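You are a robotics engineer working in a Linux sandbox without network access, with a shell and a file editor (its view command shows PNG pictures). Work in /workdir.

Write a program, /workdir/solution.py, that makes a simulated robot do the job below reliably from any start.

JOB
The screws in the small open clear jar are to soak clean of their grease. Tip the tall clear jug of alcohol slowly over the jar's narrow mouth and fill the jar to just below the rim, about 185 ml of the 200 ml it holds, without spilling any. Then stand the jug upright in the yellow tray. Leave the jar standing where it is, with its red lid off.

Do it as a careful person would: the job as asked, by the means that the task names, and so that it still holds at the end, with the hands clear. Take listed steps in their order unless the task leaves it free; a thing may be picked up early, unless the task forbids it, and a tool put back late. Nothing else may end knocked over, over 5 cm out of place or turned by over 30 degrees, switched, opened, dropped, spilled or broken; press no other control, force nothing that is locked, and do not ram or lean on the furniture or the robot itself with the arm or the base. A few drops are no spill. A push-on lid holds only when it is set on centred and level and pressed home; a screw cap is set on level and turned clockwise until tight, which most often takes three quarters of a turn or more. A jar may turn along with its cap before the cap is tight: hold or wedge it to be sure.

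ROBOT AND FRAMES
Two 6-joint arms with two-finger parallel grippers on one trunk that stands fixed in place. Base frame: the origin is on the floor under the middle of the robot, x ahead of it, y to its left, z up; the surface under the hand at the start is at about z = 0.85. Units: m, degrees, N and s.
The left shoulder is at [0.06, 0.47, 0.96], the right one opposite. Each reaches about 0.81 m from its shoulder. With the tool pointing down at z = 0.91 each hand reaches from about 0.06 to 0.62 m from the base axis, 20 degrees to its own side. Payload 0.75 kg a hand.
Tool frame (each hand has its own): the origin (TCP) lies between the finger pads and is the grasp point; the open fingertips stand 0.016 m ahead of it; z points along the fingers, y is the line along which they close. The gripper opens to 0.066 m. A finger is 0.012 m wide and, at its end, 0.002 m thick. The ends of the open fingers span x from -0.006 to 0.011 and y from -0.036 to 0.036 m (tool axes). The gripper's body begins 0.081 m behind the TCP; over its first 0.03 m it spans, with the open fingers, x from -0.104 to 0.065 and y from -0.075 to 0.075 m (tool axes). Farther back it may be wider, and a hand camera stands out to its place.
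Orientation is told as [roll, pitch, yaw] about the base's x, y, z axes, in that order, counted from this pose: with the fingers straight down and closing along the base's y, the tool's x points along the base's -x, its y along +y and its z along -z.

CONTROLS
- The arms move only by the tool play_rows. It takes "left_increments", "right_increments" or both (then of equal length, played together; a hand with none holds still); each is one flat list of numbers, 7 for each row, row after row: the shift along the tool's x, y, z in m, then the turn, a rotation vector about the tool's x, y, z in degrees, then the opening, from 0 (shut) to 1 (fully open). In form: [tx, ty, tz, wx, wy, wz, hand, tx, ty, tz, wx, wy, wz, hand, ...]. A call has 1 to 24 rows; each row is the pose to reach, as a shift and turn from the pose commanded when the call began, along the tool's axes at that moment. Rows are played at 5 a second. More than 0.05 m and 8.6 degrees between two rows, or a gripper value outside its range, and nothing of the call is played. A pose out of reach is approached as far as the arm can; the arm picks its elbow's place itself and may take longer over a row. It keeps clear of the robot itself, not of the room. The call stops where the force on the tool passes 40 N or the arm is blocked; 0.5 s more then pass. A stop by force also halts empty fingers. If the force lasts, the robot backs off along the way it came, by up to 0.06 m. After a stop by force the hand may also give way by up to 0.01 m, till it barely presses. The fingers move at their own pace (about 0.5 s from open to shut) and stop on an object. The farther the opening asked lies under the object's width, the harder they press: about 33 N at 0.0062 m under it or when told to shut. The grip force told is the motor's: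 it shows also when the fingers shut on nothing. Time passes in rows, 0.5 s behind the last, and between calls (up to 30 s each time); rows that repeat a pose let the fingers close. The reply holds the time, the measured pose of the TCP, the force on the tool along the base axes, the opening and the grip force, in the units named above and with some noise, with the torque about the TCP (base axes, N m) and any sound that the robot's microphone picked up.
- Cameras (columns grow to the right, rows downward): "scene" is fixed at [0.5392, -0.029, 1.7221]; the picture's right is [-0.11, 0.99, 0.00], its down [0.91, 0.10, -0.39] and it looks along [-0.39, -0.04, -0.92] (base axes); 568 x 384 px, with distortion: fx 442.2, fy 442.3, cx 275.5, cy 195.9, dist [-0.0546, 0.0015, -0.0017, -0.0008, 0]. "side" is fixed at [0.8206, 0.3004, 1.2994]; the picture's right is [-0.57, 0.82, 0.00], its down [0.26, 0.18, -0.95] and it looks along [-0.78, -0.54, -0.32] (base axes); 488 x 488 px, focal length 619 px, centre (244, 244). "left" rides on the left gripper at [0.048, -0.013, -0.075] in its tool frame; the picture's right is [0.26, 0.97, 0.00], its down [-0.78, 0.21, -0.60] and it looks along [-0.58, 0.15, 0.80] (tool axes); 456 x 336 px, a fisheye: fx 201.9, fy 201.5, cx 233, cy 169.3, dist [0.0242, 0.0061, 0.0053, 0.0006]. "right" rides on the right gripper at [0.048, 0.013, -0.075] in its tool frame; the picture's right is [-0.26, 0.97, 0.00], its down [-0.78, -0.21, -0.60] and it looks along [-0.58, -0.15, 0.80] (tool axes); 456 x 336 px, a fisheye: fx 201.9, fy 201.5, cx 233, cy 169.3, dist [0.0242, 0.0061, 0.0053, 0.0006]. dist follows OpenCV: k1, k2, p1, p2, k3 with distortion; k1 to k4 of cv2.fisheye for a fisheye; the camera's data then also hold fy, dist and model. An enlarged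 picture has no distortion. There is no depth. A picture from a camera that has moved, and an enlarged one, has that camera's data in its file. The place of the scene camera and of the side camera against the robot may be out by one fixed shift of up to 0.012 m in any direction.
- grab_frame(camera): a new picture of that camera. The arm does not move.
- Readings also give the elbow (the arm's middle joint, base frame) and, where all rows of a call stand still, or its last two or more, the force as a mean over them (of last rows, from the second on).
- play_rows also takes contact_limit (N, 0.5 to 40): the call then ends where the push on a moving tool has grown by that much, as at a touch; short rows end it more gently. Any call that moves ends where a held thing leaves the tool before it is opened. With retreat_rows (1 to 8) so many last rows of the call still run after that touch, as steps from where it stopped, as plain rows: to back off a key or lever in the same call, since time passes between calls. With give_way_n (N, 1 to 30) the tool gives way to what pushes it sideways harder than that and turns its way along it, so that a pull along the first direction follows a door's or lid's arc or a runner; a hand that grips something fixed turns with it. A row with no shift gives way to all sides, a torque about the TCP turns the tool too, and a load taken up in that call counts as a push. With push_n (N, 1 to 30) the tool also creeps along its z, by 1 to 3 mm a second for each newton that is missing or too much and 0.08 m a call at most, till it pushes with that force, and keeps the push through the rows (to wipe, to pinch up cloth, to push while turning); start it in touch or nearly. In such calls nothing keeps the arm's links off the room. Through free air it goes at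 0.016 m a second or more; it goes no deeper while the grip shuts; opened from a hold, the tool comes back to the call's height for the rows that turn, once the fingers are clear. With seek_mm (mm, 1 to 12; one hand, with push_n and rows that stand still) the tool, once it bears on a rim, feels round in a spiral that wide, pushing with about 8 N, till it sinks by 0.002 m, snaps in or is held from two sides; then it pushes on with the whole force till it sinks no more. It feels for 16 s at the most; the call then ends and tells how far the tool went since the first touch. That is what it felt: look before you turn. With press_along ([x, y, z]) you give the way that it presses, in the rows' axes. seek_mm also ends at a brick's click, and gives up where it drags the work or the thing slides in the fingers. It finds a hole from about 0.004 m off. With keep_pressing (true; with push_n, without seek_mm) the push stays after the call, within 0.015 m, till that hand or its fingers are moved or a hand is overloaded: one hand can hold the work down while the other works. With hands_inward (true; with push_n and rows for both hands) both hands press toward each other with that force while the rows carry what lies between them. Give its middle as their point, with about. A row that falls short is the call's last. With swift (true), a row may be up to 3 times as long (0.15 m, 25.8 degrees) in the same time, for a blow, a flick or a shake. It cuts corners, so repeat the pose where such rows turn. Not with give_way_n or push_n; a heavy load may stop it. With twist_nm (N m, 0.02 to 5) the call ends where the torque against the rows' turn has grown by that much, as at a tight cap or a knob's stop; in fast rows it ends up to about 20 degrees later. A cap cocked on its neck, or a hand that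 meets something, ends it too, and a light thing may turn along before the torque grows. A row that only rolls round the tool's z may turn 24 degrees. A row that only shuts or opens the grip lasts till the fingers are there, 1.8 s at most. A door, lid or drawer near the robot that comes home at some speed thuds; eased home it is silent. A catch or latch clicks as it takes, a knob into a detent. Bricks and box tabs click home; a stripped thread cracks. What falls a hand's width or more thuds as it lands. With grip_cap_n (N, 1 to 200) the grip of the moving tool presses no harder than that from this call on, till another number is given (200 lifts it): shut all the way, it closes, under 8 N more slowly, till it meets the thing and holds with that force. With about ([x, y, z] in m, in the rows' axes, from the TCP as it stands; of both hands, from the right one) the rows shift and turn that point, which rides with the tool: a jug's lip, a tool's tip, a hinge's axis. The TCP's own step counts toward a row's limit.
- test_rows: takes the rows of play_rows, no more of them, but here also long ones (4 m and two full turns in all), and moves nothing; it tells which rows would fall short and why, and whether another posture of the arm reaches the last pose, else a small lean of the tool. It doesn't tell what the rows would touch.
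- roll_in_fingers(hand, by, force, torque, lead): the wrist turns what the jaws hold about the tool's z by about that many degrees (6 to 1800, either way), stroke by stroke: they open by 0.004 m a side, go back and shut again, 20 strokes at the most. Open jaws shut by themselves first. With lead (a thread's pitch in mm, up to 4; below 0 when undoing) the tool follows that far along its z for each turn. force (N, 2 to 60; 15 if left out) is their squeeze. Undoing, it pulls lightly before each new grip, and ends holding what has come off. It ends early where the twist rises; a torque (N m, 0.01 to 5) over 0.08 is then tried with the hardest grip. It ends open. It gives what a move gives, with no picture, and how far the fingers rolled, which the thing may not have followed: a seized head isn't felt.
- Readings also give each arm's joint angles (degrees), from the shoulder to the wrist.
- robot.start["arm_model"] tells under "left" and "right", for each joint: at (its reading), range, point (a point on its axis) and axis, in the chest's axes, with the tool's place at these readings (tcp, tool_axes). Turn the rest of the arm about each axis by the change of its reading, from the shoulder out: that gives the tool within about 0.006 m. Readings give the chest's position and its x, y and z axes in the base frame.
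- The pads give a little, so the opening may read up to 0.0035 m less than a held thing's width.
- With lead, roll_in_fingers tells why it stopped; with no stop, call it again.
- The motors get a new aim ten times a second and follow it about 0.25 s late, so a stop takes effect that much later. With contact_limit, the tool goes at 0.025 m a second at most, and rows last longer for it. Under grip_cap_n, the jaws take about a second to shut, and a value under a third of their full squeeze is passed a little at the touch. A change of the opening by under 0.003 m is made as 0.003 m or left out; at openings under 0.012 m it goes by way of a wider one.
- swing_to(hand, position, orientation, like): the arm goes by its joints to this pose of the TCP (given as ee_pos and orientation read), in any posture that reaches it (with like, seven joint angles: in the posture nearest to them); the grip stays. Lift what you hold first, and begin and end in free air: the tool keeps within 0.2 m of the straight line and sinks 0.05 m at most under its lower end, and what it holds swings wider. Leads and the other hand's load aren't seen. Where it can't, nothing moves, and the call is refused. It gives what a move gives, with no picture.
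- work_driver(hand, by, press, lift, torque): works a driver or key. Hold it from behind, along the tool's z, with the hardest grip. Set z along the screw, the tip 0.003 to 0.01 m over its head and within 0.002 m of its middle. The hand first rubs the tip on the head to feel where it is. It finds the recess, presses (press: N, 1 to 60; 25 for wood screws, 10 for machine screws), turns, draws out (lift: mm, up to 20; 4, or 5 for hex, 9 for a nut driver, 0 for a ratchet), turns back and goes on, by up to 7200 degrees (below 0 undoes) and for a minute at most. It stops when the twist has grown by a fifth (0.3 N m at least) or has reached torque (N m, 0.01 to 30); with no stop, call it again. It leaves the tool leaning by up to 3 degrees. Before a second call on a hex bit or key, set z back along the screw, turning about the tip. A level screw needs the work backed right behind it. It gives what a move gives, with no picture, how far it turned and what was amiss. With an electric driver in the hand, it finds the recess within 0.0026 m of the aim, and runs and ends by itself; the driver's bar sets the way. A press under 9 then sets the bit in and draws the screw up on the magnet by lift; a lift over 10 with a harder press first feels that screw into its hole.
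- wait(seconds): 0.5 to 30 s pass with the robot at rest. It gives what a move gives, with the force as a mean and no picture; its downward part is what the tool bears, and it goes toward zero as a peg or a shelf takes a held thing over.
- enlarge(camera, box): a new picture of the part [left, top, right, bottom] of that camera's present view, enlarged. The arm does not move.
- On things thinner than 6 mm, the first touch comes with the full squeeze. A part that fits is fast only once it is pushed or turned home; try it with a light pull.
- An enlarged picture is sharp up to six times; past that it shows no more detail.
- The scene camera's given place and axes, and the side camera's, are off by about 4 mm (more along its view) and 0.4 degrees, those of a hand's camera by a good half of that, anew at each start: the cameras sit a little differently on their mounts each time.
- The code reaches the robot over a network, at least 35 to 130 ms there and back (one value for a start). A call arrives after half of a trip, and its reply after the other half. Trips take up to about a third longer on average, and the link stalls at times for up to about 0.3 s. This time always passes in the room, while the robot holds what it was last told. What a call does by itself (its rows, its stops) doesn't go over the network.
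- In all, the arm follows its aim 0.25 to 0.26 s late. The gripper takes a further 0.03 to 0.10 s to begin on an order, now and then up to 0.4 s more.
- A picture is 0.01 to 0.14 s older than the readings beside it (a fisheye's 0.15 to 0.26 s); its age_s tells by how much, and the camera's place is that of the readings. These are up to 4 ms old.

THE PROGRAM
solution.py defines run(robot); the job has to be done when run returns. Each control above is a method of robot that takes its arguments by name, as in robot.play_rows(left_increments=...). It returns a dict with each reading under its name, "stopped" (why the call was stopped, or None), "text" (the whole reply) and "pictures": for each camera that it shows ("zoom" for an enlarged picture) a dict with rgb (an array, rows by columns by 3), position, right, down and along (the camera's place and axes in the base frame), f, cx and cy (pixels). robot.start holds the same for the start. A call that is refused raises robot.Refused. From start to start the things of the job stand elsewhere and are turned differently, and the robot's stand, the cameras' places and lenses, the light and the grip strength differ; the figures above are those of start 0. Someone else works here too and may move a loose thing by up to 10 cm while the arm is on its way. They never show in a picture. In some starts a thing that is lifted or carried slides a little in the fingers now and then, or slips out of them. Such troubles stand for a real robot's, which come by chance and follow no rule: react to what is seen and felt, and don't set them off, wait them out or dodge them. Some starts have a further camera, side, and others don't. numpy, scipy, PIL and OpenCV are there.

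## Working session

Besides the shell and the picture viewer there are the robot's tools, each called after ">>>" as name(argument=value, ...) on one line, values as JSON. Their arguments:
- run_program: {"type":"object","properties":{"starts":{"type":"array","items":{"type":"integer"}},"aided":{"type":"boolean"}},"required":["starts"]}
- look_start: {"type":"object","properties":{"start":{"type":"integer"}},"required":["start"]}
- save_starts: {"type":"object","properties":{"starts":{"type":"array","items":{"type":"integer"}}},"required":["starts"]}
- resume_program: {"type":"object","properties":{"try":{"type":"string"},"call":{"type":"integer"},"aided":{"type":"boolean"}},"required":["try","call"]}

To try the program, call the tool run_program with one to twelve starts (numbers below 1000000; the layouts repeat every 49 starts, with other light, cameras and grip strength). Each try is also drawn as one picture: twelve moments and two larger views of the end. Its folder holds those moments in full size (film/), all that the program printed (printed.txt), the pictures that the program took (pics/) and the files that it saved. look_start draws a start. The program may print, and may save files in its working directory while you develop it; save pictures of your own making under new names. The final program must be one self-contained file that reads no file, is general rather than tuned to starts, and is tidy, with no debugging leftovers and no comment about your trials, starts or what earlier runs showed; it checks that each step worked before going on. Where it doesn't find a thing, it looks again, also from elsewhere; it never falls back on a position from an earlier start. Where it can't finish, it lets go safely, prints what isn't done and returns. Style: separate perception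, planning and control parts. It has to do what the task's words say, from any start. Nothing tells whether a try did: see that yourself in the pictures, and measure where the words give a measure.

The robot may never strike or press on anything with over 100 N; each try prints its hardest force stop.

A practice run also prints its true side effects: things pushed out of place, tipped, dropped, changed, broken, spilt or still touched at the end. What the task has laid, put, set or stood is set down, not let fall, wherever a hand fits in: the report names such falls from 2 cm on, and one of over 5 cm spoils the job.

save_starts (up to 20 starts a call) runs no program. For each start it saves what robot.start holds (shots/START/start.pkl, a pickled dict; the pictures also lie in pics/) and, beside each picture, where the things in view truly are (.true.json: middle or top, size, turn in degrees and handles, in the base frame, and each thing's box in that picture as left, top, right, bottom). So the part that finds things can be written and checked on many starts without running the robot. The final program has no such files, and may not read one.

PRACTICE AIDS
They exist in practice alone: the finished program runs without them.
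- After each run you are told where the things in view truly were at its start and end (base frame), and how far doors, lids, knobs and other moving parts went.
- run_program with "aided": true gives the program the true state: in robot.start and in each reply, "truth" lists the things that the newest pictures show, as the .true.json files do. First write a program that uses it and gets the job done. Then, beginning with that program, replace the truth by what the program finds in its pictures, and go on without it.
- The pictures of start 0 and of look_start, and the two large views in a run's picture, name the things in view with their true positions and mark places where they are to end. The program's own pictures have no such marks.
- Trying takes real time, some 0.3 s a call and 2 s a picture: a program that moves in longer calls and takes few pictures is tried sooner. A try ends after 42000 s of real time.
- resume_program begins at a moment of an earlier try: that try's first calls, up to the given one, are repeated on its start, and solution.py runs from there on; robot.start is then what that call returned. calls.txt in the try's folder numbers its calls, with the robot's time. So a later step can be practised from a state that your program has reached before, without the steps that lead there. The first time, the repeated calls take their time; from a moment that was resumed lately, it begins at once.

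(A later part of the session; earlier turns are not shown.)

>>> run_program(starts=[17,22,33,34,35,36,28,24,26,29,3,6], aided=true)

```text
start 17: the program ran to its end; ended at 341 s after 262 calls; force stops 0; side effects: none; picture: runs/017_start17/film.png
truly, at the start (base frame, m): alcohol jug middle [0.482, 0.003, 0.91], turned 162.0 degrees; screw jar middle [0.449, 0.124, 0.891], turned -2.0 degrees; kitting tray floor top [0.325, 0.055, 0.853], turned -90.0 degrees; kitting tray middle [0.325, 0.055, 0.865], turned -90.0 degrees; power bank middle [0.61, 0.13, 0.86], turned -10.0 degrees; battery drawer middle [0.44, -0.071, 0.743], slid to 0.0 (shut 0.0, open 0.32); lid middle [0.4, 0.5, 0.857], turned -90.0 degrees; power bank middle [0.6, -0.02, 0.86], turned 10.0 degrees; test cube middle [0.6, 0.35, 0.865], turned -80.0 degrees; test cube middle [0.63, 0.28, 0.865], turned -105.0 degrees
truly, at the end (base frame, m): alcohol jug middle [0.331, 0.059, 0.914], turned 62.0 degrees; screw jar middle [0.449, 0.124, 0.891], turned -1.0 degrees; kitting tray floor top [0.321, 0.055, 0.853], turned -91.0 degrees; lid middle [0.4, 0.5, 0.857], turned -90.0 degrees
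truly, parts that move: battery drawer slides from 0 (shut) to 320 (open) mm: 0 at the start, 0 to 0 on the way, 0 at the end; hub bearing slides from 0 (shut) to 6 (open) mm: 0 at the start, 0 to 0 on the way, 0 at the end; arbor press ram slides from 0 (shut) to 60 (open) mm: -0 at the start, -0 to -0 on the way, -0 at the end; arbor press lever turns from 0 (shut) to 75 (open) degrees: -0 at the start, -0 to -0 on the way, -0 at the end; load stand ram slides from 0 (shut) to 60 (open) mm: -0 at the start, -0 to -0 on the way, -0 at the end; wheel drawer slides from 0 (shut) to 320 (open) mm: 0 at the start, 0 to 0 on the way, 0 at the end; load stand lever turns from 0 (shut) to 75 (open) degrees: -0 at the start, -0 to -0 on the way, -0 at the end; load stand zero button slides from 0 (shut) to 3 (open) mm: -0 at the start, -0 to -0 on the way, -0 at the end
A step failed, because the left arm was stopped (stopped in row 8 (left hand): the held thing left the tool; the commanded pose is now the measured one)
A step failed, because the left arm was stopped (stopped in row 14 (left hand): the held thing left the tool; the commanded pose is now the measured one)
A step failed, because the jug is not where it stood
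A step failed, because the jug has slid too far in the fingers
A step failed, because the jug has slid too far in the fingers
Pouring from another direction, because the cameras do not agree on where the lip is
Not as asked: the jug slipped out of the fingers, and alcohol may have been spilt.

start 22: the program ran to its end; ended at 244 s after 199 calls; force stops 0; side effects: none; picture: runs/017_start22/film.png
truly, at the start (base frame, m): alcohol jug middle [0.471, -0.259, 0.91], turned -110.0 degrees; screw jar middle [0.468, 0.1, 0.891], turned -99.0 degrees; kitting tray floor top [0.407, -0.09, 0.853], turned 18.0 degrees; kitting tray middle [0.407, -0.09, 0.865], turned 18.0 degrees; lid middle [0.4, 0.25, 0.857], turned -90.0 degrees; hub bearing middle [0.61, 0.36, 0.875], slid to 0.0 (shut 0.0, open 0.006); cable lug middle [0.612, 0.555, 0.856], turned -78.0 degrees; wheel hub middle [0.61, 0.36, 0.861], turned -90.0 degrees; cable lug middle [0.6, 0.63, 0.856], turned -90.0 degrees; hub bearing middle [0.63, 0.275, 0.875], slid to 0.0 (shut 0.0, open 0.006); wheel hub middle [0.63, 0.275, 0.861], turned -90.0 degrees; power bank middle [0.6, -0.27, 0.86], turned 10.0 degrees; power bank middle [0.61, -0.12, 0.86], turned -10.0 degrees; battery drawer middle [0.44, -0.321, 0.743], slid to 0.0 (shut 0.0, open 0.32)
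truly, at the end (base frame, m): alcohol jug middle [0.409, -0.094, 0.914], turned -40.0 degrees; screw jar middle [0.468, 0.1, 0.891], turned -99.0 degrees; kitting tray floor top [0.407, -0.09, 0.853], turned 18.0 degrees; lid middle [0.4, 0.25, 0.857], turned -90.0 degrees
truly, parts that move: hub bearing slides from 0 (shut) to 6 (open) mm: 0 at the start, 0 to 0 on the way, 0 at the end; battery drawer slides from 0 (shut) to 320 (open) mm: 0 at the start, 0 to 0 on the way, 0 at the end; wheel drawer slides from 0 (shut) to 320 (open) mm: 0 at the start, 0 to 0 on the way, 0 at the end; load stand ram slides from 0 (shut) to 60 (open) mm: -0 at the start, -0 to -0 on the way, -0 at the end; load stand lever turns from 0 (shut) to 75 (open) degrees: -0 at the start, -0 to -0 on the way, -0 at the end; load stand zero button slides from 0 (shut) to 3 (open) mm: -0 at the start, -0 to -0 on the way, -0 at the end; arbor press ram slides from 0 (shut) to 60 (open) mm: -0 at the start, -0 to -0 on the way, -0 at the end; arbor press lever turns from 0 (shut) to 75 (open) degrees: -0 at the start, -0 to -0 on the way, -0 at the end
A step failed, because the jug has slid too far in the fingers
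Done: the jar holds about 182 ml and the jug stands in the tray.

start 33: the program ran to its end; ended at 93 s after 88 calls; force stops 0; side effects: none; picture: runs/017_start33/film.png
truly, at the start (base frame, m): alcohol jug middle [0.439, -0.272, 0.91], turned 138.0 degrees; screw jar middle [0.383, 0.02, 0.891], turned 122.0 degrees; kitting tray floor top [0.275, -0.165, 0.853], turned -90.0 degrees; kitting tray middle [0.275, -0.165, 0.865], turned -90.0 degrees; lid middle [0.35, 0.25, 0.857], turned -90.0 degrees; power bank middle [0.55, -0.27, 0.86], turned 10.0 degrees; hub bearing middle [0.56, 0.36, 0.875], slid to 0.0 (shut 0.0, open 0.006); cable lug middle [0.562, 0.555, 0.856], turned -78.0 degrees; wheel hub middle [0.56, 0.36, 0.861], turned -90.0 degrees; cable lug middle [0.55, 0.63, 0.856], turned -90.0 degrees; battery drawer middle [0.39, -0.321, 0.743], slid to 0.0 (shut 0.0, open 0.32)
truly, at the end (base frame, m): alcohol jug middle [0.27, -0.162, 0.914], turned 176.0 degrees; screw jar middle [0.383, 0.02, 0.891], turned 122.0 degrees; kitting tray floor top [0.275, -0.165, 0.853], turned -90.0 degrees; lid middle [0.35, 0.25, 0.857], turned -90.0 degrees; kitting tray middle [0.275, -0.165, 0.865], turned -90.0 degrees; hub bearing middle [0.56, 0.36, 0.875], slid to 0.0 (shut 0.0, open 0.006); cable lug middle [0.562, 0.555, 0.856], turned -78.0 degrees
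truly, parts that move: hub bearing slides from 0 (shut) to 6 (open) mm: 0 at the start, 0 to 0 on the way, 0 at the end; battery drawer slides from 0 (shut) to 320 (open) mm: 0 at the start, 0 to 0 on the way, 0 at the end; wheel drawer slides from 0 (shut) to 320 (open) mm: 0 at the start, 0 to 0 on the way, 0 at the end; load stand ram slides from 0 (shut) to 60 (open) mm: -0 at the start, -0 to -0 on the way, -0 at the end; load stand lever turns from 0 (shut) to 75 (open) degrees: -0 at the start, -0 to -0 on the way, -0 at the end; load stand zero button slides from 0 (shut) to 3 (open) mm: -0 at the start, -0 to -0 on the way, -0 at the end; frame drawer slides from 0 (shut) to 320 (open) mm: 0 at the start, 0 to 0 on the way, 0 at the end; crimper ram slides from 0 (shut) to 47 (open) mm: -0 at the start, -0 to -0 on the way, -0 at the end
Done: the jar holds about 182 ml and the jug stands in the tray.

start 34: the program ran to its end; ended at 207 s after 162 calls; force stops 0; side effects: none; picture: runs/017_start34/film.png
truly, at the start (base frame, m): alcohol jug middle [0.343, -0.148, 0.91], turned -176.0 degrees; screw jar middle [0.417, 0.133, 0.891], turned 35.0 degrees; kitting tray floor top [0.278, 0.02, 0.853], turned 91.0 degrees; kitting tray middle [0.278, 0.02, 0.865], turned 91.0 degrees; lid middle [0.35, 0.25, 0.857], turned -90.0 degrees; test cube middle [0.55, 0.1, 0.865], turned -80.0 degrees; power bank middle [0.56, -0.12, 0.86], turned -10.0 degrees; test cube middle [0.58, 0.03, 0.865], turned -105.0 degrees; hub bearing middle [0.58, 0.275, 0.875], slid to 0.0 (shut 0.0, open 0.006); power bank middle [0.55, -0.27, 0.86], turned 10.0 degrees; wheel hub middle [0.58, 0.275, 0.861], turned -90.0 degrees
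truly, at the end (base frame, m): alcohol jug middle [0.288, 0.016, 0.914], turned -125.0 degrees; screw jar middle [0.417, 0.133, 0.891], turned 35.0 degrees; kitting tray floor top [0.278, 0.02, 0.853], turned 91.0 degrees; lid middle [0.35, 0.25, 0.857], turned -90.0 degrees; hub bearing middle [0.56, 0.36, 0.875], slid to 0.0 (shut 0.0, open 0.006); cable lug middle [0.562, 0.555, 0.856], turned -78.0 degrees; wheel hub middle [0.56, 0.36, 0.861], turned -90.0 degrees
truly, parts that move: hub bearing slides from 0 (shut) to 6 (open) mm: 0 at the start, 0 to 0 on the way, 0 at the end; battery drawer slides from 0 (shut) to 320 (open) mm: 0 at the start, 0 to 0 on the way, 0 at the end; wheel drawer slides from 0 (shut) to 320 (open) mm: 0 at the start, 0 to 0 on the way, 0 at the end; load stand zero button slides from 0 (shut) to 3 (open) mm: -0 at the start, -0 to -0 on the way, -0 at the end; frame drawer slides from 0 (shut) to 320 (open) mm: 0 at the start, 0 to 0 on the way, 0 at the end; arbor press ram slides from 0 (shut) to 60 (open) mm: -0 at the start, -0 to -0 on the way, -0 at the end; load stand ram slides from 0 (shut) to 60 (open) mm: -0 at the start, -0 to -0 on the way, -0 at the end; crimper lever turns from 0 (shut) to 75 (open) degrees: -0 at the start, -0 to -0 on the way, -0 at the end
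Done: the jar holds about 181 ml and the jug stands in the tray.

start 35: the program ran to its end; ended at 229 s after 202 calls; force stops 1, the hardest at 46 N; side effects: spilled 131 ml or g; spilled 131 ml, and the words allow no drop; something was spilt; picture: runs/017_start35/film.png
truly, at the start (base frame, m): alcohol jug middle [0.443, -0.109, 0.91], turned 16.0 degrees; screw jar middle [0.413, 0.108, 0.891], turned -120.0 degrees; kitting tray floor top [0.275, 0.005, 0.853], turned -90.0 degrees; kitting tray middle [0.275, 0.005, 0.865], turned -90.0 degrees; lid middle [0.35, 0.25, 0.857], turned -90.0 degrees; test cube middle [0.55, 0.1, 0.865], turned -80.0 degrees; power bank middle [0.56, -0.12, 0.86], turned -10.0 degrees; test cube middle [0.58, 0.03, 0.865], turned -105.0 degrees; power bank middle [0.55, -0.27, 0.86], turned 10.0 degrees; hub bearing middle [0.58, 0.275, 0.875], slid to 0.0 (shut 0.0, open 0.006); wheel hub middle [0.58, 0.275, 0.861], turned -90.0 degrees
truly, at the end (base frame, m): alcohol jug middle [0.276, 0.004, 0.914], turned 126.0 degrees; screw jar middle [0.413, 0.108, 0.891], turned -120.0 degrees; kitting tray floor top [0.275, 0.005, 0.853], turned -90.0 degrees; lid middle [0.35, 0.25, 0.857], turned -90.0 degrees; hub bearing middle [0.56, 0.36, 0.875], slid to 0.0 (shut 0.0, open 0.006); cable lug middle [0.562, 0.555, 0.856], turned -78.0 degrees; wheel hub middle [0.56, 0.36, 0.861], turned -90.0 degrees
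truly, parts that move: hub bearing slides from 0 (shut) to 6 (open) mm: 0 at the start, 0 to 0 on the way, 0 at the end; battery drawer slides from 0 (shut) to 320 (open) mm: 0 at the start, 0 to 0 on the way, 0 at the end; load stand ram slides from 0 (shut) to 60 (open) mm: -0 at the start, -0 to -0 on the way, -0 at the end; arbor press ram slides from 0 (shut) to 60 (open) mm: -0 at the start, -0 to -0 on the way, 0 at the end; wheel drawer slides from 0 (shut) to 320 (open) mm: 0 at the start, 0 to 0 on the way, 0 at the end; load stand lever turns from 0 (shut) to 75 (open) degrees: -0 at the start, -0 to -0 on the way, -0 at the end; load stand zero button slides from 0 (shut) to 3 (open) mm: -0 at the start, -0 to -0 on the way, -0 at the end; crimper lever turns from 0 (shut) to 75 (open) degrees: -0 at the start, -0 to -0 on the way, -0 at the end
A step failed, because the left arm was stopped (stopped in row 7 (left hand): the force on the tool passed its limit at 46 N (the readings are from after the stop); the commanded pose is now the measured one)
A step failed, because the jug is not where it stood
Not confirmed: the level in the jar did not show; about 184 ml is only reckoned.

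start 36: the program ran to its end; ended at 135 s after 109 calls; force stops 0; side effects: alcohol jug is still touched; picture: runs/017_start36/film.png
truly, at the start (base frame, m): alcohol jug middle [0.45, -0.071, 0.91], turned 16.0 degrees; screw jar middle [0.437, 0.196, 0.891], turned -87.0 degrees; kitting tray floor top [0.278, -0.053, 0.853], turned -86.0 degrees; lid middle [0.35, 0.2, 0.857], turned -90.0 degrees; kitting tray middle [0.278, -0.053, 0.865], turned -86.0 degrees; hub bearing middle [0.58, 0.225, 0.875], slid to 0.0 (shut 0.0, open 0.006); test cube middle [0.55, 0.05, 0.865], turned -80.0 degrees; hub bearing middle [0.56, 0.31, 0.875], slid to 0.0 (shut 0.0, open 0.006); wheel hub middle [0.58, 0.225, 0.861], turned -90.0 degrees; wheel hub middle [0.56, 0.31, 0.861], turned -90.0 degrees; power bank middle [0.56, -0.17, 0.86], turned -10.0 degrees; test cube middle [0.58, -0.02, 0.865], turned -105.0 degrees
truly, at the end (base frame, m): alcohol jug middle [0.418, 0.071, 0.936], turned 85.0 degrees; screw jar middle [0.437, 0.196, 0.891], turned -87.0 degrees; kitting tray floor top [0.278, -0.053, 0.853], turned -86.0 degrees; test cube middle [0.55, 0.05, 0.865], turned -80.0 degrees; kitting tray middle [0.278, -0.053, 0.865], turned -86.0 degrees; lid middle [0.35, 0.2, 0.857], turned -90.0 degrees; test cube middle [0.58, -0.02, 0.865], turned -105.0 degrees; hub bearing middle [0.58, 0.225, 0.875], slid to 0.0 (shut 0.0, open 0.006); wheel hub middle [0.58, 0.225, 0.861], turned -90.0 degrees; power bank middle [0.56, -0.17, 0.86], turned -10.0 degrees; hub bearing middle [0.56, 0.31, 0.875], slid to 0.0 (shut 0.0, open 0.006); wheel hub middle [0.56, 0.31, 0.861], turned -90.0 degrees; arbor press ram middle [0.77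, 0.08, 1.041], slid to -0.0 (shut 0.0, open 0.06); power bank middle [0.55, -0.32, 0.86], turned 10.0 degrees; battery drawer middle [0.39, -0.371, 0.743], slid to 0.0 (shut 0.0, open 0.32)
truly, parts that move: hub bearing slides from 0 (shut) to 6 (open) mm: 0 at the start, 0 to 0 on the way, 0 at the end; battery drawer slides from 0 (shut) to 320 (open) mm: 0 at the start, 0 to 0 on the way, 0 at the end; load stand ram slides from 0 (shut) to 60 (open) mm: -0 at the start, -0 to -0 on the way, -0 at the end; arbor press ram slides from 0 (shut) to 60 (open) mm: -0 at the start, -0 to -0 on the way, -0 at the end; arbor press lever turns from 0 (shut) to 75 (open) degrees: -0 at the start, -0 to -0 on the way, -0 at the end; load stand zero button slides from 0 (shut) to 3 (open) mm: -0 at the start, -0 to -0 on the way, -0 at the end; crimper ram slides from 0 (shut) to 47 (open) mm: -0 at the start, -0 to -0 on the way, -0 at the end; crimper lever turns from 0 (shut) to 75 (open) degrees: -0 at the start, -0 to -0 on the way, -0 at the end
A step failed, because the jug has slid too far in the fingers
The hands are not yet free, because the jug does not come to stand
The hands are not yet free, because the jug does not come to stand
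The hands are not yet free, because the jug does not come to stand
Not done: the jar holds only about 0 ml.
Not done: the jug is not seen standing in the tray.

start 28: the program ran to its end; ended at 193 s after 161 calls; force stops 0; side effects: none; picture: runs/017_start28/film.png
truly, at the start (base frame, m): alcohol jug middle [0.401, -0.178, 0.91], turned -134.0 degrees; screw jar middle [0.479, 0.173, 0.891], turned 74.0 degrees; kitting tray floor top [0.319, 0.043, 0.853], turned 69.0 degrees; kitting tray middle [0.319, 0.043, 0.865], turned 69.0 degrees; lid middle [0.35, 0.3, 0.857], turned -90.0 degrees; test cube middle [0.55, 0.15, 0.865], turned -80.0 degrees; power bank middle [0.56, -0.07, 0.86], turned -10.0 degrees; test cube middle [0.58, 0.08, 0.865], turned -105.0 degrees; power bank middle [0.55, -0.22, 0.86], turned 10.0 degrees; hub bearing middle [0.58, 0.325, 0.875], slid to 0.0 (shut 0.0, open 0.006)
truly, at the end (base frame, m): alcohol jug middle [0.322, 0.03, 0.914], turned -68.0 degrees; screw jar middle [0.479, 0.173, 0.891], turned 74.0 degrees; kitting tray floor top [0.319, 0.043, 0.853], turned 69.0 degrees; lid middle [0.35, 0.3, 0.857], turned -90.0 degrees; hub bearing middle [0.56, 0.41, 0.875], slid to 0.0 (shut 0.0, open 0.006); wheel hub middle [0.56, 0.41, 0.861], turned -90.0 degrees
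truly, parts that move: hub bearing slides from 0 (shut) to 6 (open) mm: 0 at the start, 0 to 0 on the way, 0 at the end; battery drawer slides from 0 (shut) to 320 (open) mm: 0 at the start, 0 to 0 on the way, 0 at the end; wheel drawer slides from 0 (shut) to 320 (open) mm: 0 at the start, 0 to 0 on the way, 0 at the end; load stand ram slides from 0 (shut) to 60 (open) mm: -0 at the start, -0 to -0 on the way, -0 at the end; load stand zero button slides from 0 (shut) to 3 (open) mm: -0 at the start, -0 to -0 on the way, -0 at the end; frame drawer slides from 0 (shut) to 320 (open) mm: 0 at the start, 0 to 0 on the way, 0 at the end; arbor press ram slides from 0 (shut) to 60 (open) mm: -0 at the start, -0 to -0 on the way, -0 at the end; load stand lever turns from 0 (shut) to 75 (open) degrees: -0 at the start, -0 to -0 on the way, -0 at the end
Done: the jar holds about 193 ml and the jug stands in the tray.

start 24: the program ran to its end; ended at 100 s after 87 calls; force stops 0; side effects: none; picture: runs/017_start24/film.png
truly, at the start (base frame, m): alcohol jug middle [0.416, -0.123, 0.91], turned 173.0 degrees; screw jar middle [0.464, 0.04, 0.891], turned 168.0 degrees; kitting tray floor top [0.275, -0.113, 0.853], turned -90.0 degrees; kitting tray middle [0.275, -0.113, 0.865], turned -90.0 degrees; lid middle [0.35, 0.25, 0.857], turned -90.0 degrees; test cube middle [0.55, 0.1, 0.865], turned -80.0 degrees; power bank middle [0.55, -0.27, 0.86], turned 10.0 degrees; power bank middle [0.56, -0.12, 0.86], turned -10.0 degrees; test cube middle [0.58, 0.03, 0.865], turned -105.0 degrees; battery drawer middle [0.39, -0.321, 0.743], slid to 0.0 (shut 0.0, open 0.32)
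truly, at the end (base frame, m): alcohol jug middle [0.279, -0.108, 0.914], turned -165.0 degrees; screw jar middle [0.464, 0.039, 0.891], turned 168.0 degrees; kitting tray floor top [0.275, -0.113, 0.853], turned -90.0 degrees; lid middle [0.35, 0.25, 0.857], turned -90.0 degrees; hub bearing middle [0.56, 0.36, 0.875], slid to 0.0 (shut 0.0, open 0.006); cable lug middle [0.562, 0.555, 0.856], turned -78.0 degrees; wheel hub middle [0.56, 0.36, 0.861], turned -90.0 degrees
truly, parts that move: battery drawer slides from 0 (shut) to 320 (open) mm: 0 at the start, 0 to 0 on the way, 0 at the end; hub bearing slides from 0 (shut) to 6 (open) mm: 0 at the start, 0 to 0 on the way, 0 at the end; load stand ram slides from 0 (shut) to 60 (open) mm: -0 at the start, -0 to -0 on the way, -0 at the end; load stand zero button slides from 0 (shut) to 3 (open) mm: -0 at the start, -0 to -0 on the way, -0 at the end; wheel drawer slides from 0 (shut) to 320 (open) mm: 0 at the start, 0 to 0 on the way, 0 at the end; arbor press ram slides from 0 (shut) to 60 (open) mm: -0 at the start, -0 to -0 on the way, -0 at the end; arbor press lever turns from 0 (shut) to 75 (open) degrees: -0 at the start, -0 to -0 on the way, -0 at the end
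Done: the jar holds about 191 ml and the jug stands in the tray.

start 26: the program ran to its end; ended at 94 s after 87 calls; force stops 0; side effects: none; picture: runs/017_start26/film.png
truly, at the start (base frame, m): alcohol jug middle [0.453, -0.231, 0.91], turned 89.0 degrees; screw jar middle [0.457, -0.109, 0.891], turned 58.0 degrees; kitting tray floor top [0.275, -0.155, 0.853], turned -90.0 degrees; hub bearing middle [0.56, 0.36, 0.875], slid to 0.0 (shut 0.0, open 0.006); cable lug middle [0.562, 0.555, 0.856], turned -78.0 degrees; wheel hub middle [0.56, 0.36, 0.861], turned -90.0 degrees; lid middle [0.35, 0.25, 0.857], turned -90.0 degrees; cable lug middle [0.55, 0.63, 0.856], turned -90.0 degrees; power bank middle [0.55, -0.27, 0.86], turned 10.0 degrees; hub bearing middle [0.58, 0.275, 0.875], slid to 0.0 (shut 0.0, open 0.006); wheel hub middle [0.58, 0.275, 0.861], turned -90.0 degrees; kitting tray middle [0.275, -0.155, 0.865], turned -90.0 degrees; crimper ram middle [0.78, 0.42, 1.014], slid to -0.0 (shut 0.0, open 0.047); battery drawer middle [0.39, -0.321, 0.743], slid to 0.0 (shut 0.0, open 0.32); crimper lever middle [0.806, 0.377, 1.125], turned to -0.0 degrees (shut 0.0, open 75.0); power bank middle [0.56, -0.12, 0.86], turned -10.0 degrees
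truly, at the end (base frame, m): alcohol jug middle [0.275, -0.152, 0.914], turned 111.0 degrees; screw jar middle [0.457, -0.109, 0.891], turned 58.0 degrees; kitting tray floor top [0.275, -0.155, 0.853], turned -90.0 degrees; lid middle [0.35, 0.25, 0.857], turned -90.0 degrees; kitting tray middle [0.275, -0.155, 0.865], turned -90.0 degrees; hub bearing middle [0.56, 0.36, 0.875], slid to 0.0 (shut 0.0, open 0.006)
truly, parts that move: hub bearing slides from 0 (shut) to 6 (open) mm: 0 at the start, 0 to 0 on the way, 0 at the end; crimper ram slides from 0 (shut) to 47 (open) mm: -0 at the start, -0 to -0 on the way, -0 at the end; battery drawer slides from 0 (shut) to 320 (open) mm: 0 at the start, 0 to 0 on the way, 0 at the end; crimper lever turns from 0 (shut) to 75 (open) degrees: -0 at the start, -0 to -0 on the way, -0 at the end; wheel drawer slides from 0 (shut) to 320 (open) mm: 0 at the start, 0 to 0 on the way, 0 at the end; load stand zero button slides from 0 (shut) to 3 (open) mm: -0 at the start, -0 to -0 on the way, -0 at the end; load stand lever turns from 0 (shut) to 75 (open) degrees: -0 at the start, -0 to -0 on the way, -0 at the end; load stand ram slides from 0 (shut) to 60 (open) mm: -0 at the start, -0 to -0 on the way, -0 at the end
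Done: the jar holds about 184 ml and the jug stands in the tray.

start 29: the program ran to its end; ended at 93 s after 84 calls; force stops 0; side effects: none; picture: runs/017_start29/film.png
truly, at the start (base frame, m): alcohol jug middle [0.427, -0.183, 0.91], turned -38.0 degrees; screw jar middle [0.446, 0.027, 0.891], turned -135.0 degrees; kitting tray floor top [0.275, -0.11, 0.853], turned -90.0 degrees; kitting tray middle [0.275, -0.11, 0.865], turned -90.0 degrees; hub bearing middle [0.56, 0.41, 0.875], slid to 0.0 (shut 0.0, open 0.006); lid middle [0.35, 0.3, 0.857], turned -90.0 degrees; wheel hub middle [0.56, 0.41, 0.861], turned -90.0 degrees; hub bearing middle [0.58, 0.325, 0.875], slid to 0.0 (shut 0.0, open 0.006); cable lug middle [0.562, 0.605, 0.856], turned -78.0 degrees; wheel hub middle [0.58, 0.325, 0.861], turned -90.0 degrees; power bank middle [0.55, -0.22, 0.86], turned 10.0 degrees; power bank middle [0.56, -0.07, 0.86], turned -10.0 degrees; crimper ram middle [0.78, 0.47, 1.014], slid to -0.0 (shut 0.0, open 0.047); crimper lever middle [0.806, 0.427, 1.125], turned to -0.0 degrees (shut 0.0, open 75.0); battery drawer middle [0.39, -0.271, 0.743], slid to 0.0 (shut 0.0, open 0.32); test cube middle [0.55, 0.15, 0.865], turned -80.0 degrees
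truly, at the end (base frame, m): alcohol jug middle [0.275, -0.104, 0.914], turned -5.0 degrees; screw jar middle [0.446, 0.027, 0.891], turned -135.0 degrees; kitting tray floor top [0.275, -0.11, 0.853], turned -90.0 degrees; lid middle [0.35, 0.3, 0.857], turned -90.0 degrees; hub bearing middle [0.56, 0.41, 0.875], slid to 0.0 (shut 0.0, open 0.006); wheel hub middle [0.56, 0.41, 0.861], turned -90.0 degrees
truly, parts that move: hub bearing slides from 0 (shut) to 6 (open) mm: 0 at the start, 0 to 0 on the way, 0 at the end; crimper ram slides from 0 (shut) to 47 (open) mm: -0 at the start, -0 to -0 on the way, -0 at the end; crimper lever turns from 0 (shut) to 75 (open) degrees: -0 at the start, -0 to -0 on the way, -0 at the end; battery drawer slides from 0 (shut) to 320 (open) mm: 0 at the start, 0 to 0 on the way, 0 at the end; load stand ram slides from 0 (shut) to 60 (open) mm: -0 at the start, -0 to -0 on the way, -0 at the end; wheel drawer slides from 0 (shut) to 320 (open) mm: 0 at the start, 0 to 0 on the way, 0 at the end; load stand zero button slides from 0 (shut) to 3 (open) mm: -0 at the start, -0 to -0 on the way, -0 at the end; load stand lever turns from 0 (shut) to 75 (open) degrees: -0 at the start, -0 to -0 on the way, -0 at the end
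Done: the jar holds about 186 ml and the jug stands in the tray.

start 3: the program ran to its end; ended at 196 s after 150 calls; force stops 0; side effects: none; picture: runs/017_start3/film.png
truly, at the start (base frame, m): alcohol jug middle [0.423, -0.183, 0.91], turned 179.0 degrees; screw jar middle [0.468, 0.099, 0.891], turned 122.0 degrees; kitting tray floor top [0.281, -0.109, 0.853], turned 95.0 degrees; kitting tray middle [0.281, -0.109, 0.865], turned 95.0 degrees; lid middle [0.35, 0.25, 0.857], turned -90.0 degrees; power bank middle [0.55, -0.27, 0.86], turned 10.0 degrees; power bank middle [0.56, -0.12, 0.86], turned -10.0 degrees; test cube middle [0.55, 0.1, 0.865], turned -80.0 degrees; test cube middle [0.58, 0.03, 0.865], turned -105.0 degrees; battery drawer middle [0.39, -0.321, 0.743], slid to 0.0 (shut 0.0, open 0.32); hub bearing middle [0.58, 0.275, 0.875], slid to 0.0 (shut 0.0, open 0.006)
truly, at the end (base frame, m): alcohol jug middle [0.282, -0.106, 0.914], turned -124.0 degrees; screw jar middle [0.468, 0.099, 0.891], turned 122.0 degrees; kitting tray floor top [0.281, -0.109, 0.853], turned 95.0 degrees; lid middle [0.35, 0.25, 0.857], turned -90.0 degrees; hub bearing middle [0.56, 0.36, 0.875], slid to 0.0 (shut 0.0, open 0.006); cable lug middle [0.562, 0.555, 0.856], turned -78.0 degrees; wheel hub middle [0.56, 0.36, 0.861], turned -90.0 degrees
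truly, parts that move: battery drawer slides from 0 (shut) to 320 (open) mm: 0 at the start, 0 to 0 on the way, 0 at the end; hub bearing slides from 0 (shut) to 6 (open) mm: 0 at the start, 0 to 0 on the way, 0 at the end; load stand ram slides from 0 (shut) to 60 (open) mm: -0 at the start, -0 to -0 on the way, -0 at the end; wheel drawer slides from 0 (shut) to 320 (open) mm: 0 at the start, 0 to 0 on the way, 0 at the end; load stand zero button slides from 0 (shut) to 3 (open) mm: -0 at the start, -0 to -0 on the way, -0 at the end; load stand lever turns from 0 (shut) to 75 (open) degrees: -0 at the start, -0 to -0 on the way, -0 at the end; arbor press ram slides from 0 (shut) to 60 (open) mm: -0 at the start, -0 to -0 on the way, -0 at the end; arbor press lever turns from 0 (shut) to 75 (open) degrees: -0 at the start, -0 to -0 on the way, -0 at the end
Done: the jar holds about 182 ml and the jug stands in the tray.

start 6: the program ran to its end; ended at 93 s after 89 calls; force stops 0; side effects: none; picture: runs/017_start6/film.png
truly, at the start (base frame, m): alcohol jug middle [0.42, -0.307, 0.91], turned -24.0 degrees; screw jar middle [0.453, -0.137, 0.891], turned -153.0 degrees; kitting tray floor top [0.275, -0.243, 0.853], turned -90.0 degrees; kitting tray middle [0.275, -0.243, 0.865], turned -90.0 degrees; cable lug middle [0.562, 0.505, 0.856], turned -78.0 degrees; lid middle [0.35, 0.2, 0.857], turned -90.0 degrees; cable lug middle [0.55, 0.58, 0.856], turned -90.0 degrees; hub bearing middle [0.56, 0.31, 0.875], slid to 0.0 (shut 0.0, open 0.006); power bank middle [0.55, -0.32, 0.86], turned 10.0 degrees; wheel hub middle [0.56, 0.31, 0.861], turned -90.0 degrees
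truly, at the end (base frame, m): alcohol jug middle [0.274, -0.235, 0.914], turned -21.0 degrees; screw jar middle [0.453, -0.137, 0.891], turned -153.0 degrees; kitting tray floor top [0.275, -0.243, 0.853], turned -90.0 degrees; kitting tray middle [0.275, -0.243, 0.865], turned -90.0 degrees; lid middle [0.35, 0.2, 0.857], turned -90.0 degrees; cable lug middle [0.562, 0.505, 0.856], turned -78.0 degrees; cable lug middle [0.55, 0.58, 0.856], turned -90.0 degrees; battery drawer middle [0.39, -0.371, 0.743], slid to 0.0 (shut 0.0, open 0.32)
truly, parts that move: hub bearing slides from 0 (shut) to 6 (open) mm: 0 at the start, 0 to 0 on the way, 0 at the end; battery drawer slides from 0 (shut) to 320 (open) mm: 0 at the start, 0 to 0 on the way, 0 at the end; wheel drawer slides from 0 (shut) to 320 (open) mm: 0 at the start, 0 to 0 on the way, 0 at the end; load stand ram slides from 0 (shut) to 60 (open) mm: -0 at the start, -0 to -0 on the way, -0 at the end; load stand zero button slides from 0 (shut) to 3 (open) mm: -0 at the start, -0 to -0 on the way, -0 at the end; load stand lever turns from 0 (shut) to 75 (open) degrees: -0 at the start, -0 to -0 on the way, -0 at the end; frame drawer slides from 0 (shut) to 320 (open) mm: 0 at the start, 0 to 0 on the way, 0 at the end; arbor press ram slides from 0 (shut) to 60 (open) mm: -0 at the start, -0 to -0 on the way, -0 at the end
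Done: the jar holds about 186 ml and the jug stands in the tray.
```

```bash
cd /workdir; cp -r src old/src_017; for s in 35 36; do echo == $s; grep -v -E " follow |search_jug|let_go" runs/017_start$s/log.txt | cut -c1-230; done
```

```text
== 35
  9.0 #5 find_tray [267.3   6.9 879.1] share 0.99  (0.26s)
  9.0 #7 survey jug [ 438.3 -106.6  970. ] jar [407.9 110.4 917. ] tray [267.3   6.9 879.1] (0.85s)
  9.0 #7 plan_leg right lean 10 pours False tray False cost 4.0 (0.76s)
 15.4 #9 jug_surface 52.0 V 284 score 0.48 (0.01s)
 17.9 #11 jug_surface 51.0 V 289 score 0.36 (0.01s)
 17.9 #11 reach_for offset [ 6.3 -6.3 -2.7] up [ 0.0445 -0.0022  0.999 ] (0.28s)
 25.6 #20 search_held_jug [2.5 4.1 0.4] q 0.56 (0.11s)
 25.6 #20 track centre [ -3.3 -40.1 -30. ] axis [-0.155 -0.023 -0.988] depth 31.1 q 0.56 gap 0.0028 tilt 1.3 1 (0.13s)
 27.4 #22 track centre [ -3.3 -40.1 -29.9] axis [-0.155 -0.025 -0.988] depth 31.1 q 0.56 gap 0.0028 tilt 1.2 1 (0.03s)
 28.5 #24 track centre [ -3.2 -40.2 -30. ] axis [-0.155 -0.025 -0.988] depth 31.1 q 0.56 gap 0.0028 tilt 1.2 1 (0.03s)
 28.5 #25 track centre [ -3.2 -40.2 -30. ] axis [-0.155 -0.025 -0.988] depth 31.1 q 0.56 gap 0.0028 tilt 1.2 1 (0.03s)
 33.2 #27 track centre [ -3.3 -40.3 -29.8] axis [-0.158 -0.025 -0.987] depth 30.9 q 0.55 gap 0.0028 tilt 0.3 0 (0.03s)
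 34.3 #29 track centre [ -3.3 -40.3 -29.7] axis [-0.159 -0.025 -0.987] depth 30.9 q 0.54 gap 0.0028 tilt 0.2 0 (0.03s)
 47.5 #38 set_down at [427.  -45.4 970.2] vs plan [ 2.  -0.4  0.2] (0.08s)
 53.8 #43 find_tray [267.2   6.8 879.3] share 1.00  (0.33s)
 53.8 #45 survey jug [425.2 -45.3 970. ] jar [407.9 110.4 917. ] tray [267.2   6.8 879.3] (1.17s)
 53.8 #45 plan_leg left lean 30 pours False tray False cost 2.9 (0.92s)
 63.0 #48 jug_surface 53.5 V 277 score 0.52 (0.01s)
 65.4 #50 jug_surface 51.5 V 286 score 0.51 (0.01s)
 65.4 #50 reach_for offset [ 5.5 -3.   6.2] up [-0.0214  0.0253  0.9995] (0.37s)
 72.0 #57 search_held_jug [-2.7 -1.6  0.1] q 0.53 (0.11s)
 72.0 #57 track centre [ -3.3  39.  -24.5] axis [-0.49   0.032 -0.871] depth 24.2 q 0.53 gap 0.0076 tilt 0.3 1 (0.14s)
 73.8 #59 track centre [ -3.3  38.9 -24.9] axis [-0.487  0.026 -0.873] depth 24.3 q 0.54 gap 0.0074 tilt 0.6 1 (0.03s)
 74.8 #61 track centre [ -3.5  38.8 -24.7] axis [-0.488  0.025 -0.873] depth 24.2 q 0.55 gap 0.0074 tilt 0.9 1 (0.03s)
 74.8 #62 track centre [ -3.5  38.7 -24.7] axis [-0.488  0.025 -0.872] depth 24.2 q 0.55 gap 0.0074 tilt 0.9 1 (0.03s)
 79.9 #64 track centre [ -3.5  38.6 -25. ] axis [-0.484  0.025 -0.874] depth 24.5 q 0.53 gap 0.0074 tilt 0.6 1 (0.03s)
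 84.6 #66 search_held_jug [ 0.4 -0.1 -0.3] q 0.48 (0.13s)
 84.6 #66 track centre [ -3.7  38.6 -24.5] axis [-0.486  0.026 -0.874] depth 24.2 q 0.48 gap 0.0074 tilt 0.7 3 (0.16s)
 85.8 #68 track centre [ -3.8  38.5 -24.5] axis [-0.486  0.025 -0.873] depth 24.2 q 0.47 gap 0.0074 tilt 0.3 2 (0.03s)
100.1 #78 set_down at [322.5 355.8 965.2] vs plan [ 2.5 -4.2 -4.8] (0.08s)
102.7 #82 find_tray [266.9   6.9 878.4] share 0.99  (0.32s)
102.7 #84 survey jug [329.  352.8 970. ] jar [407.9 110.4 917. ] tray [266.9   6.9 878.4] (1.07s)
102.7 #84 plan_leg left lean 0 pours True tray True cost 0.5 (0.87s)
107.5 #86 jug_surface 107.5 V 35 score 0.23 (0.01s)
109.6 #87 reach_for SETBACK the left arm was stopped (stopped in row 7 (left hand): the force on the tool passed its limit at 46 N (the readings are from after the stop); the commanded pose is now the measured one)
112.6 #91 find_tray [266.8   6.9 878.5] share 1.00  (0.31s)
120.3 #103 survey jug [379.5 349.5 970. ] jar [408.  110.3 917. ] tray [266.8   6.9 878.5] (3.99s)
120.3 #103 plan_leg left lean 10 pours True tray True cost 0.8 (0.97s)
124.2 #105 reach_for SETBACK the jug is not where it stood
127.3 #108 find_tray [265.8   6.1 877. ] share 0.99  (0.31s)
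134.7 #118 survey jug [396.9 383.5 970. ] jar [408.  110.4 917. ] tray [265.8   6.1 877. ] (3.64s)
134.7 #118 plan_leg left lean 0 pours True tray True cost 1.2 (0.90s)
138.4 #120 jug_surface 30.0 V 391 score 0.02 (0.01s)
140.4 #122 jug_surface 82.5 V 144 score 0.66 (0.01s)
140.4 #122 reach_for offset [10.7 -1.7  1.3] up [-0.0072  0.0194  0.9998] (0.58s)
145.7 #127 search_held_jug [ 1.9 -1.6  2.4] q 0.51 (0.16s)
145.7 #127 track centre [  2.8  41.  -18.6] axis [-0.001  0.039 -0.999] depth 20.2 q 0.51 gap 0.004 tilt 0.7 1 (0.21s)
147.5 #129 track centre [  3.   41.2 -18.4] axis [ 0.002  0.041 -0.999] depth 20.1 q 0.51 gap 0.004 tilt 0.8 1 (0.06s)
147.5 #130 track centre [  2.9  41.2 -18.5] axis [ 0.001  0.04  -0.999] depth 20.1 q 0.51 gap 0.004 tilt 0.8 1 (0.06s)
154.1 #134 track centre [  3.1  41.3 -18.5] axis [ 0.     0.037 -0.999] depth 20.0 q 0.54 gap 0.004 tilt 27.8 28 (0.05s)
161.8 #139 take_places yaw 100.0 skew 0 brim 52.7 seen [ 21.4 -24.3  -5.3] [0.006  0.0304 0.9995] eye 94 0.29 (0.67s)
164.2 #141 track centre [  3.   41.2 -18.6] axis [ 0.004  0.032 -0.999] depth 19.9 q 0.52 gap 0.004 tilt 41.8 42 (0.06s)
164.2 #142 track centre [  3.   41.2 -18.7] axis [ 0.004  0.031 -1.   ] depth 20.0 q 0.52 gap 0.004 tilt 41.8 42 (0.06s)
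164.2 #144 measure 1 exp [  4.3  -0.8  52.3  41.8] obs [  3.1  -3.3  49.8  41.9] q0.62 -> [  3.3  -5.2  49.2  41.9] gap 14.1 hand -1.5 above -6.6 42.0 q0.48 true 42 (0.77s)
167.0 #146 track centre [  3.   41.1 -18.6] axis [ 0.004  0.031 -1.   ] depth 19.9 q 0.52 gap 0.004 tilt 44.3 45 (0.07s)
167.0 #148 measure 1 exp [  2.2  -1.7  34.0  44.5] obs [  1.2  -1.1  35.1  43.7] q0.61 -> [  1.2  -0.7  35.3  44.2] gap 7.6 hand 2.0 above -1.2 44.1 q0.47 true 45 (0.53s)
169.0 #150 track centre [  3.   41.1 -18.6] axis [ 0.005  0.031 -0.999] depth 19.9 q 0.52 gap 0.004 tilt 46.4 47 (0.05s)
169.0 #152 measure 1 exp [  1.0  -0.3  27.0  46.2] obs [  1.8  -2.1  27.0  46.3] q0.65 -> [  1.6  -0.9  27.5  46.5] gap 3.2 hand 2.5 above -2.1 46.8 q0.47 true 47 (0.53s)
169.0 #152 plan_portion V 288 brim 52.7 start 46.5 peak 69.2 rows 24 amount 115 (0.00s)
175.0 #157 jar_content expected 111 seen 116 level -24.5 clear 0.00 (0.06s)
175.0 #158 track centre [  3.   40.9 -18.8] axis [ 0.002  0.026 -1.   ] depth 19.9 q 0.52 gap 0.004 tilt 57.2 58 (0.05s)
175.0 #160 measure 1 exp [  2.0   0.5  23.0  57.3] obs [  1.4   4.1  22.3  57.0] q0.64 -> [  1.7   1.6  21.4  57.6] gap 5.2 hand 4.5 above 1.0 58.1 q0.58 true 58 (0.42s)
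175.0 #160 plan_portion V 178 brim 63.5 start 57.6 peak 72.3 rows 15 amount 37 (0.00s)
179.8 #165 jar_content expected 147 seen 140 level -16.5 clear 0.03 (0.08s)
179.8 #166 track centre [  2.9  40.7 -19. ] axis [ 0.002  0.025 -1.   ] depth 20.0 q 0.52 gap 0.004 tilt 60.8 61 (0.06s)
179.8 #168 measure 1 exp [  2.1  -1.1  20.5  61.2] obs [  1.4   1.5  21.5  60.9] q0.65 -> [  1.6  -0.7  20.7  61.5] gap 6.9 hand 2.0 above -1.5 62.0 q0.63 true 61 (0.50s)
179.8 #168 plan_portion V 139 brim 67.2 start 61.5 peak 76.2 rows 15 amount 37 (0.00s)
184.7 #173 jar_content expected 184 seen 179 level 2.5 clear 0.02 (0.08s)
184.7 #174 track centre [  3.   40.7 -19.2] axis [ 0.001  0.024 -1.   ] depth 20.2 q 0.53 gap 0.0038 tilt 64.5 65 (0.05s)
184.7 #174 tilt after 65.1
189.3 #176 track centre [  2.9  40.9 -19. ] axis [-0.001  0.021 -1.   ] depth 19.8 q 0.56 gap 0.0038 tilt 27.8 28 (0.05s)
202.0 #182 track centre [  2.8  41.  -18.7] axis [ 0.002  0.026 -1.   ] depth 19.8 q 0.58 gap 0.0038 tilt 13.3 13 (0.04s)
206.5 #184 track centre [  3.   41.1 -18.9] axis [-0.003  0.031 -1.   ] depth 20.2 q 0.57 gap 0.0038 tilt 0.7 1 (0.05s)
208.5 #187 track centre [  3.   41.2 -18.8] axis [-0.004  0.035 -0.999] depth 20.2 q 0.58 gap 0.0038 tilt 0.3 0 (0.05s)
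221.5 #195 set_down at [264.5   4.5 976.3] vs plan [-1.6 -2.   6.3] (0.31s)
227.8 #200 find_tray [266.2   6.4 876.1] share 0.91  (0.34s)
227.8 #202 survey jug [269.6   6.5 970. ] jar [408.  110.5 917. ] tray [266.2   6.4 876.1] (1.32s)
227.8 #202 end real 9859
== 36
  8.2 #5 find_tray [275.2 -64.  880.3] share 0.94  (0.26s)
  8.2 #7 survey jug [446.3 -81.1 970. ] jar [432.1 187.  917. ] tray [275.2 -64.  880.3] (0.86s)
  8.2 #7 plan_leg right lean 20 pours False tray False cost 3.0 (0.71s)
 15.3 #9 jug_surface 61.0 V 242 score 0.39 (0.01s)
 17.8 #11 jug_surface 63.5 V 230 score 0.25 (0.01s)
 17.8 #11 reach_for offset [ 5.2 13.9  5.6] up [-0.0326 -0.0076  0.9994] (0.28s)
 23.6 #16 search_held_jug [1.8 4.2 2.5] q 0.57 (0.10s)
 23.6 #16 track centre [ -6.3 -39.6 -29.1] axis [-0.332 -0.019 -0.943] depth 30.3 q 0.57 gap 0.0044 tilt 1.5 2 (0.12s)
 25.5 #18 track centre [ -6.3 -39.6 -29.2] axis [-0.332 -0.02  -0.943] depth 30.4 q 0.56 gap 0.0044 tilt 0.8 1 (0.02s)
 26.6 #20 track centre [ -6.3 -39.5 -29.2] axis [-0.332 -0.02  -0.943] depth 30.4 q 0.56 gap 0.0044 tilt 0.8 1 (0.02s)
 26.6 #21 track centre [ -6.3 -39.5 -29.2] axis [-0.333 -0.02  -0.943] depth 30.4 q 0.56 gap 0.0044 tilt 0.8 1 (0.02s)
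 30.8 #23 track centre [ -6.2 -39.5 -29.2] axis [-0.335 -0.017 -0.942] depth 30.3 q 0.54 gap 0.0044 tilt 0.5 0 (0.02s)
 31.9 #25 track centre [ -6.2 -39.5 -29.3] axis [-0.335 -0.016 -0.942] depth 30.3 q 0.54 gap 0.0044 tilt 0.2 0 (0.02s)
 46.2 #34 set_down at [411.3  -0.8 969.1] vs plan [ 1.3 -0.8 -0.9] (0.06s)
 52.7 #39 find_tray [275.1 -64.1 879.9] share 0.96  (0.30s)
 52.7 #41 survey jug [413.5  -1.8 970. ] jar [432.1 187.  917. ] tray [275.1 -64.1 879.9] (1.03s)
 52.7 #41 plan_leg left lean 20 pours False tray False cost 2.0 (0.77s)
 61.4 #44 jug_surface 61.0 V 242 score 0.37 (0.01s)
 64.0 #46 jug_surface 61.0 V 242 score 0.26 (0.01s)
 64.0 #46 reach_for offset [ 7.  10.9  2.5] up [0.0257 0.0118 0.9996] (0.31s)
 69.6 #51 search_held_jug [ -1.6 -11.7 -42.3] q 0.38 (0.13s)
 69.6 #51 track centre [ 4.7 38.7 15.7] axis [-0.25  -0.164 -0.954] depth -22.5 q 0.38 gap 0.0053 tilt 12.5 6 (0.16s)
 69.6 #52 track centre [ 6.8 39.9 23.9] axis [-0.248 -0.179 -0.952] depth -31.6 q 0.39 gap 0.0053 tilt 13.3 5 (0.04s)
 73.8 #54 track centre [ 9.  39.5 30.8] axis [-0.229 -0.138 -0.964] depth -37.2 q 0.37 gap 0.0051 tilt 11.1 3 (0.03s)
 75.2 #56 track centre [ 9.9 38.8 31.5] axis [-0.222 -0.141 -0.965] depth -38.0 q 0.39 gap 0.0051 tilt 10.9 2 (0.03s)
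 76.4 #58 track centre [10.  38.4 31.6] axis [-0.219 -0.147 -0.965] depth -38.3 q 0.38 gap 0.0051 tilt 10.8 2 (0.03s)
 80.1 #60 track centre [10.3 38.  32.1] axis [-0.209 -0.128 -0.97 ] depth -38.1 q 0.38 gap 0.0051 tilt 1.6 10 (0.03s)
 81.3 #62 track centre [10.3 38.  31.4] axis [-0.202 -0.116 -0.972] depth -37.0 q 0.38 gap 0.0051 tilt 1.0 9 (0.03s)
 94.8 #73 set_down SETBACK the jug does not come to stand
 94.8 #74 track centre [10.4 37.9 31.2] axis [-0.199 -0.112 -0.974] depth -36.7 q 0.37 gap 0.0051 tilt 1.6 8 (0.03s)
 97.9 #76 track centre [10.5 38.1 31.7] axis [-0.192 -0.108 -0.975] depth -37.0 q 0.38 gap 0.0051 tilt 2.4 8 (0.03s)
 99.9 #78 track centre [10.1 38.6 31.9] axis [-0.198 -0.111 -0.974] depth -37.3 q 0.38 gap 0.0051 tilt 0.5 9 (0.03s)
101.1 #80 track centre [10.  38.3 32.3] axis [-0.204 -0.127 -0.971] depth -38.2 q 0.38 gap 0.0051 tilt 1.0 8 (0.03s)
114.6 #91 set_down SETBACK the jug does not come to stand
114.6 #92 track centre [10.3 37.9 32.8] axis [-0.199 -0.139 -0.97 ] depth -39.1 q 0.38 gap 0.0051 tilt 1.9 8 (0.03s)
117.7 #94 track centre [10.  38.2 32.9] axis [-0.203 -0.137 -0.97 ] depth -39.1 q 0.38 gap 0.0051 tilt 2.1 8 (0.03s)
119.7 #96 track centre [10.1 38.3 32.6] axis [-0.189 -0.111 -0.976] depth -38.0 q 0.37 gap 0.0051 tilt 2.4 10 (0.03s)
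120.8 #98 track centre [10.4 37.8 32.6] axis [-0.19  -0.122 -0.974] depth -38.4 q 0.37 gap 0.0051 tilt 0.9 8 (0.03s)
134.5 #109 set_down SETBACK the jug does not come to stand
134.5 #109 end real 708
```

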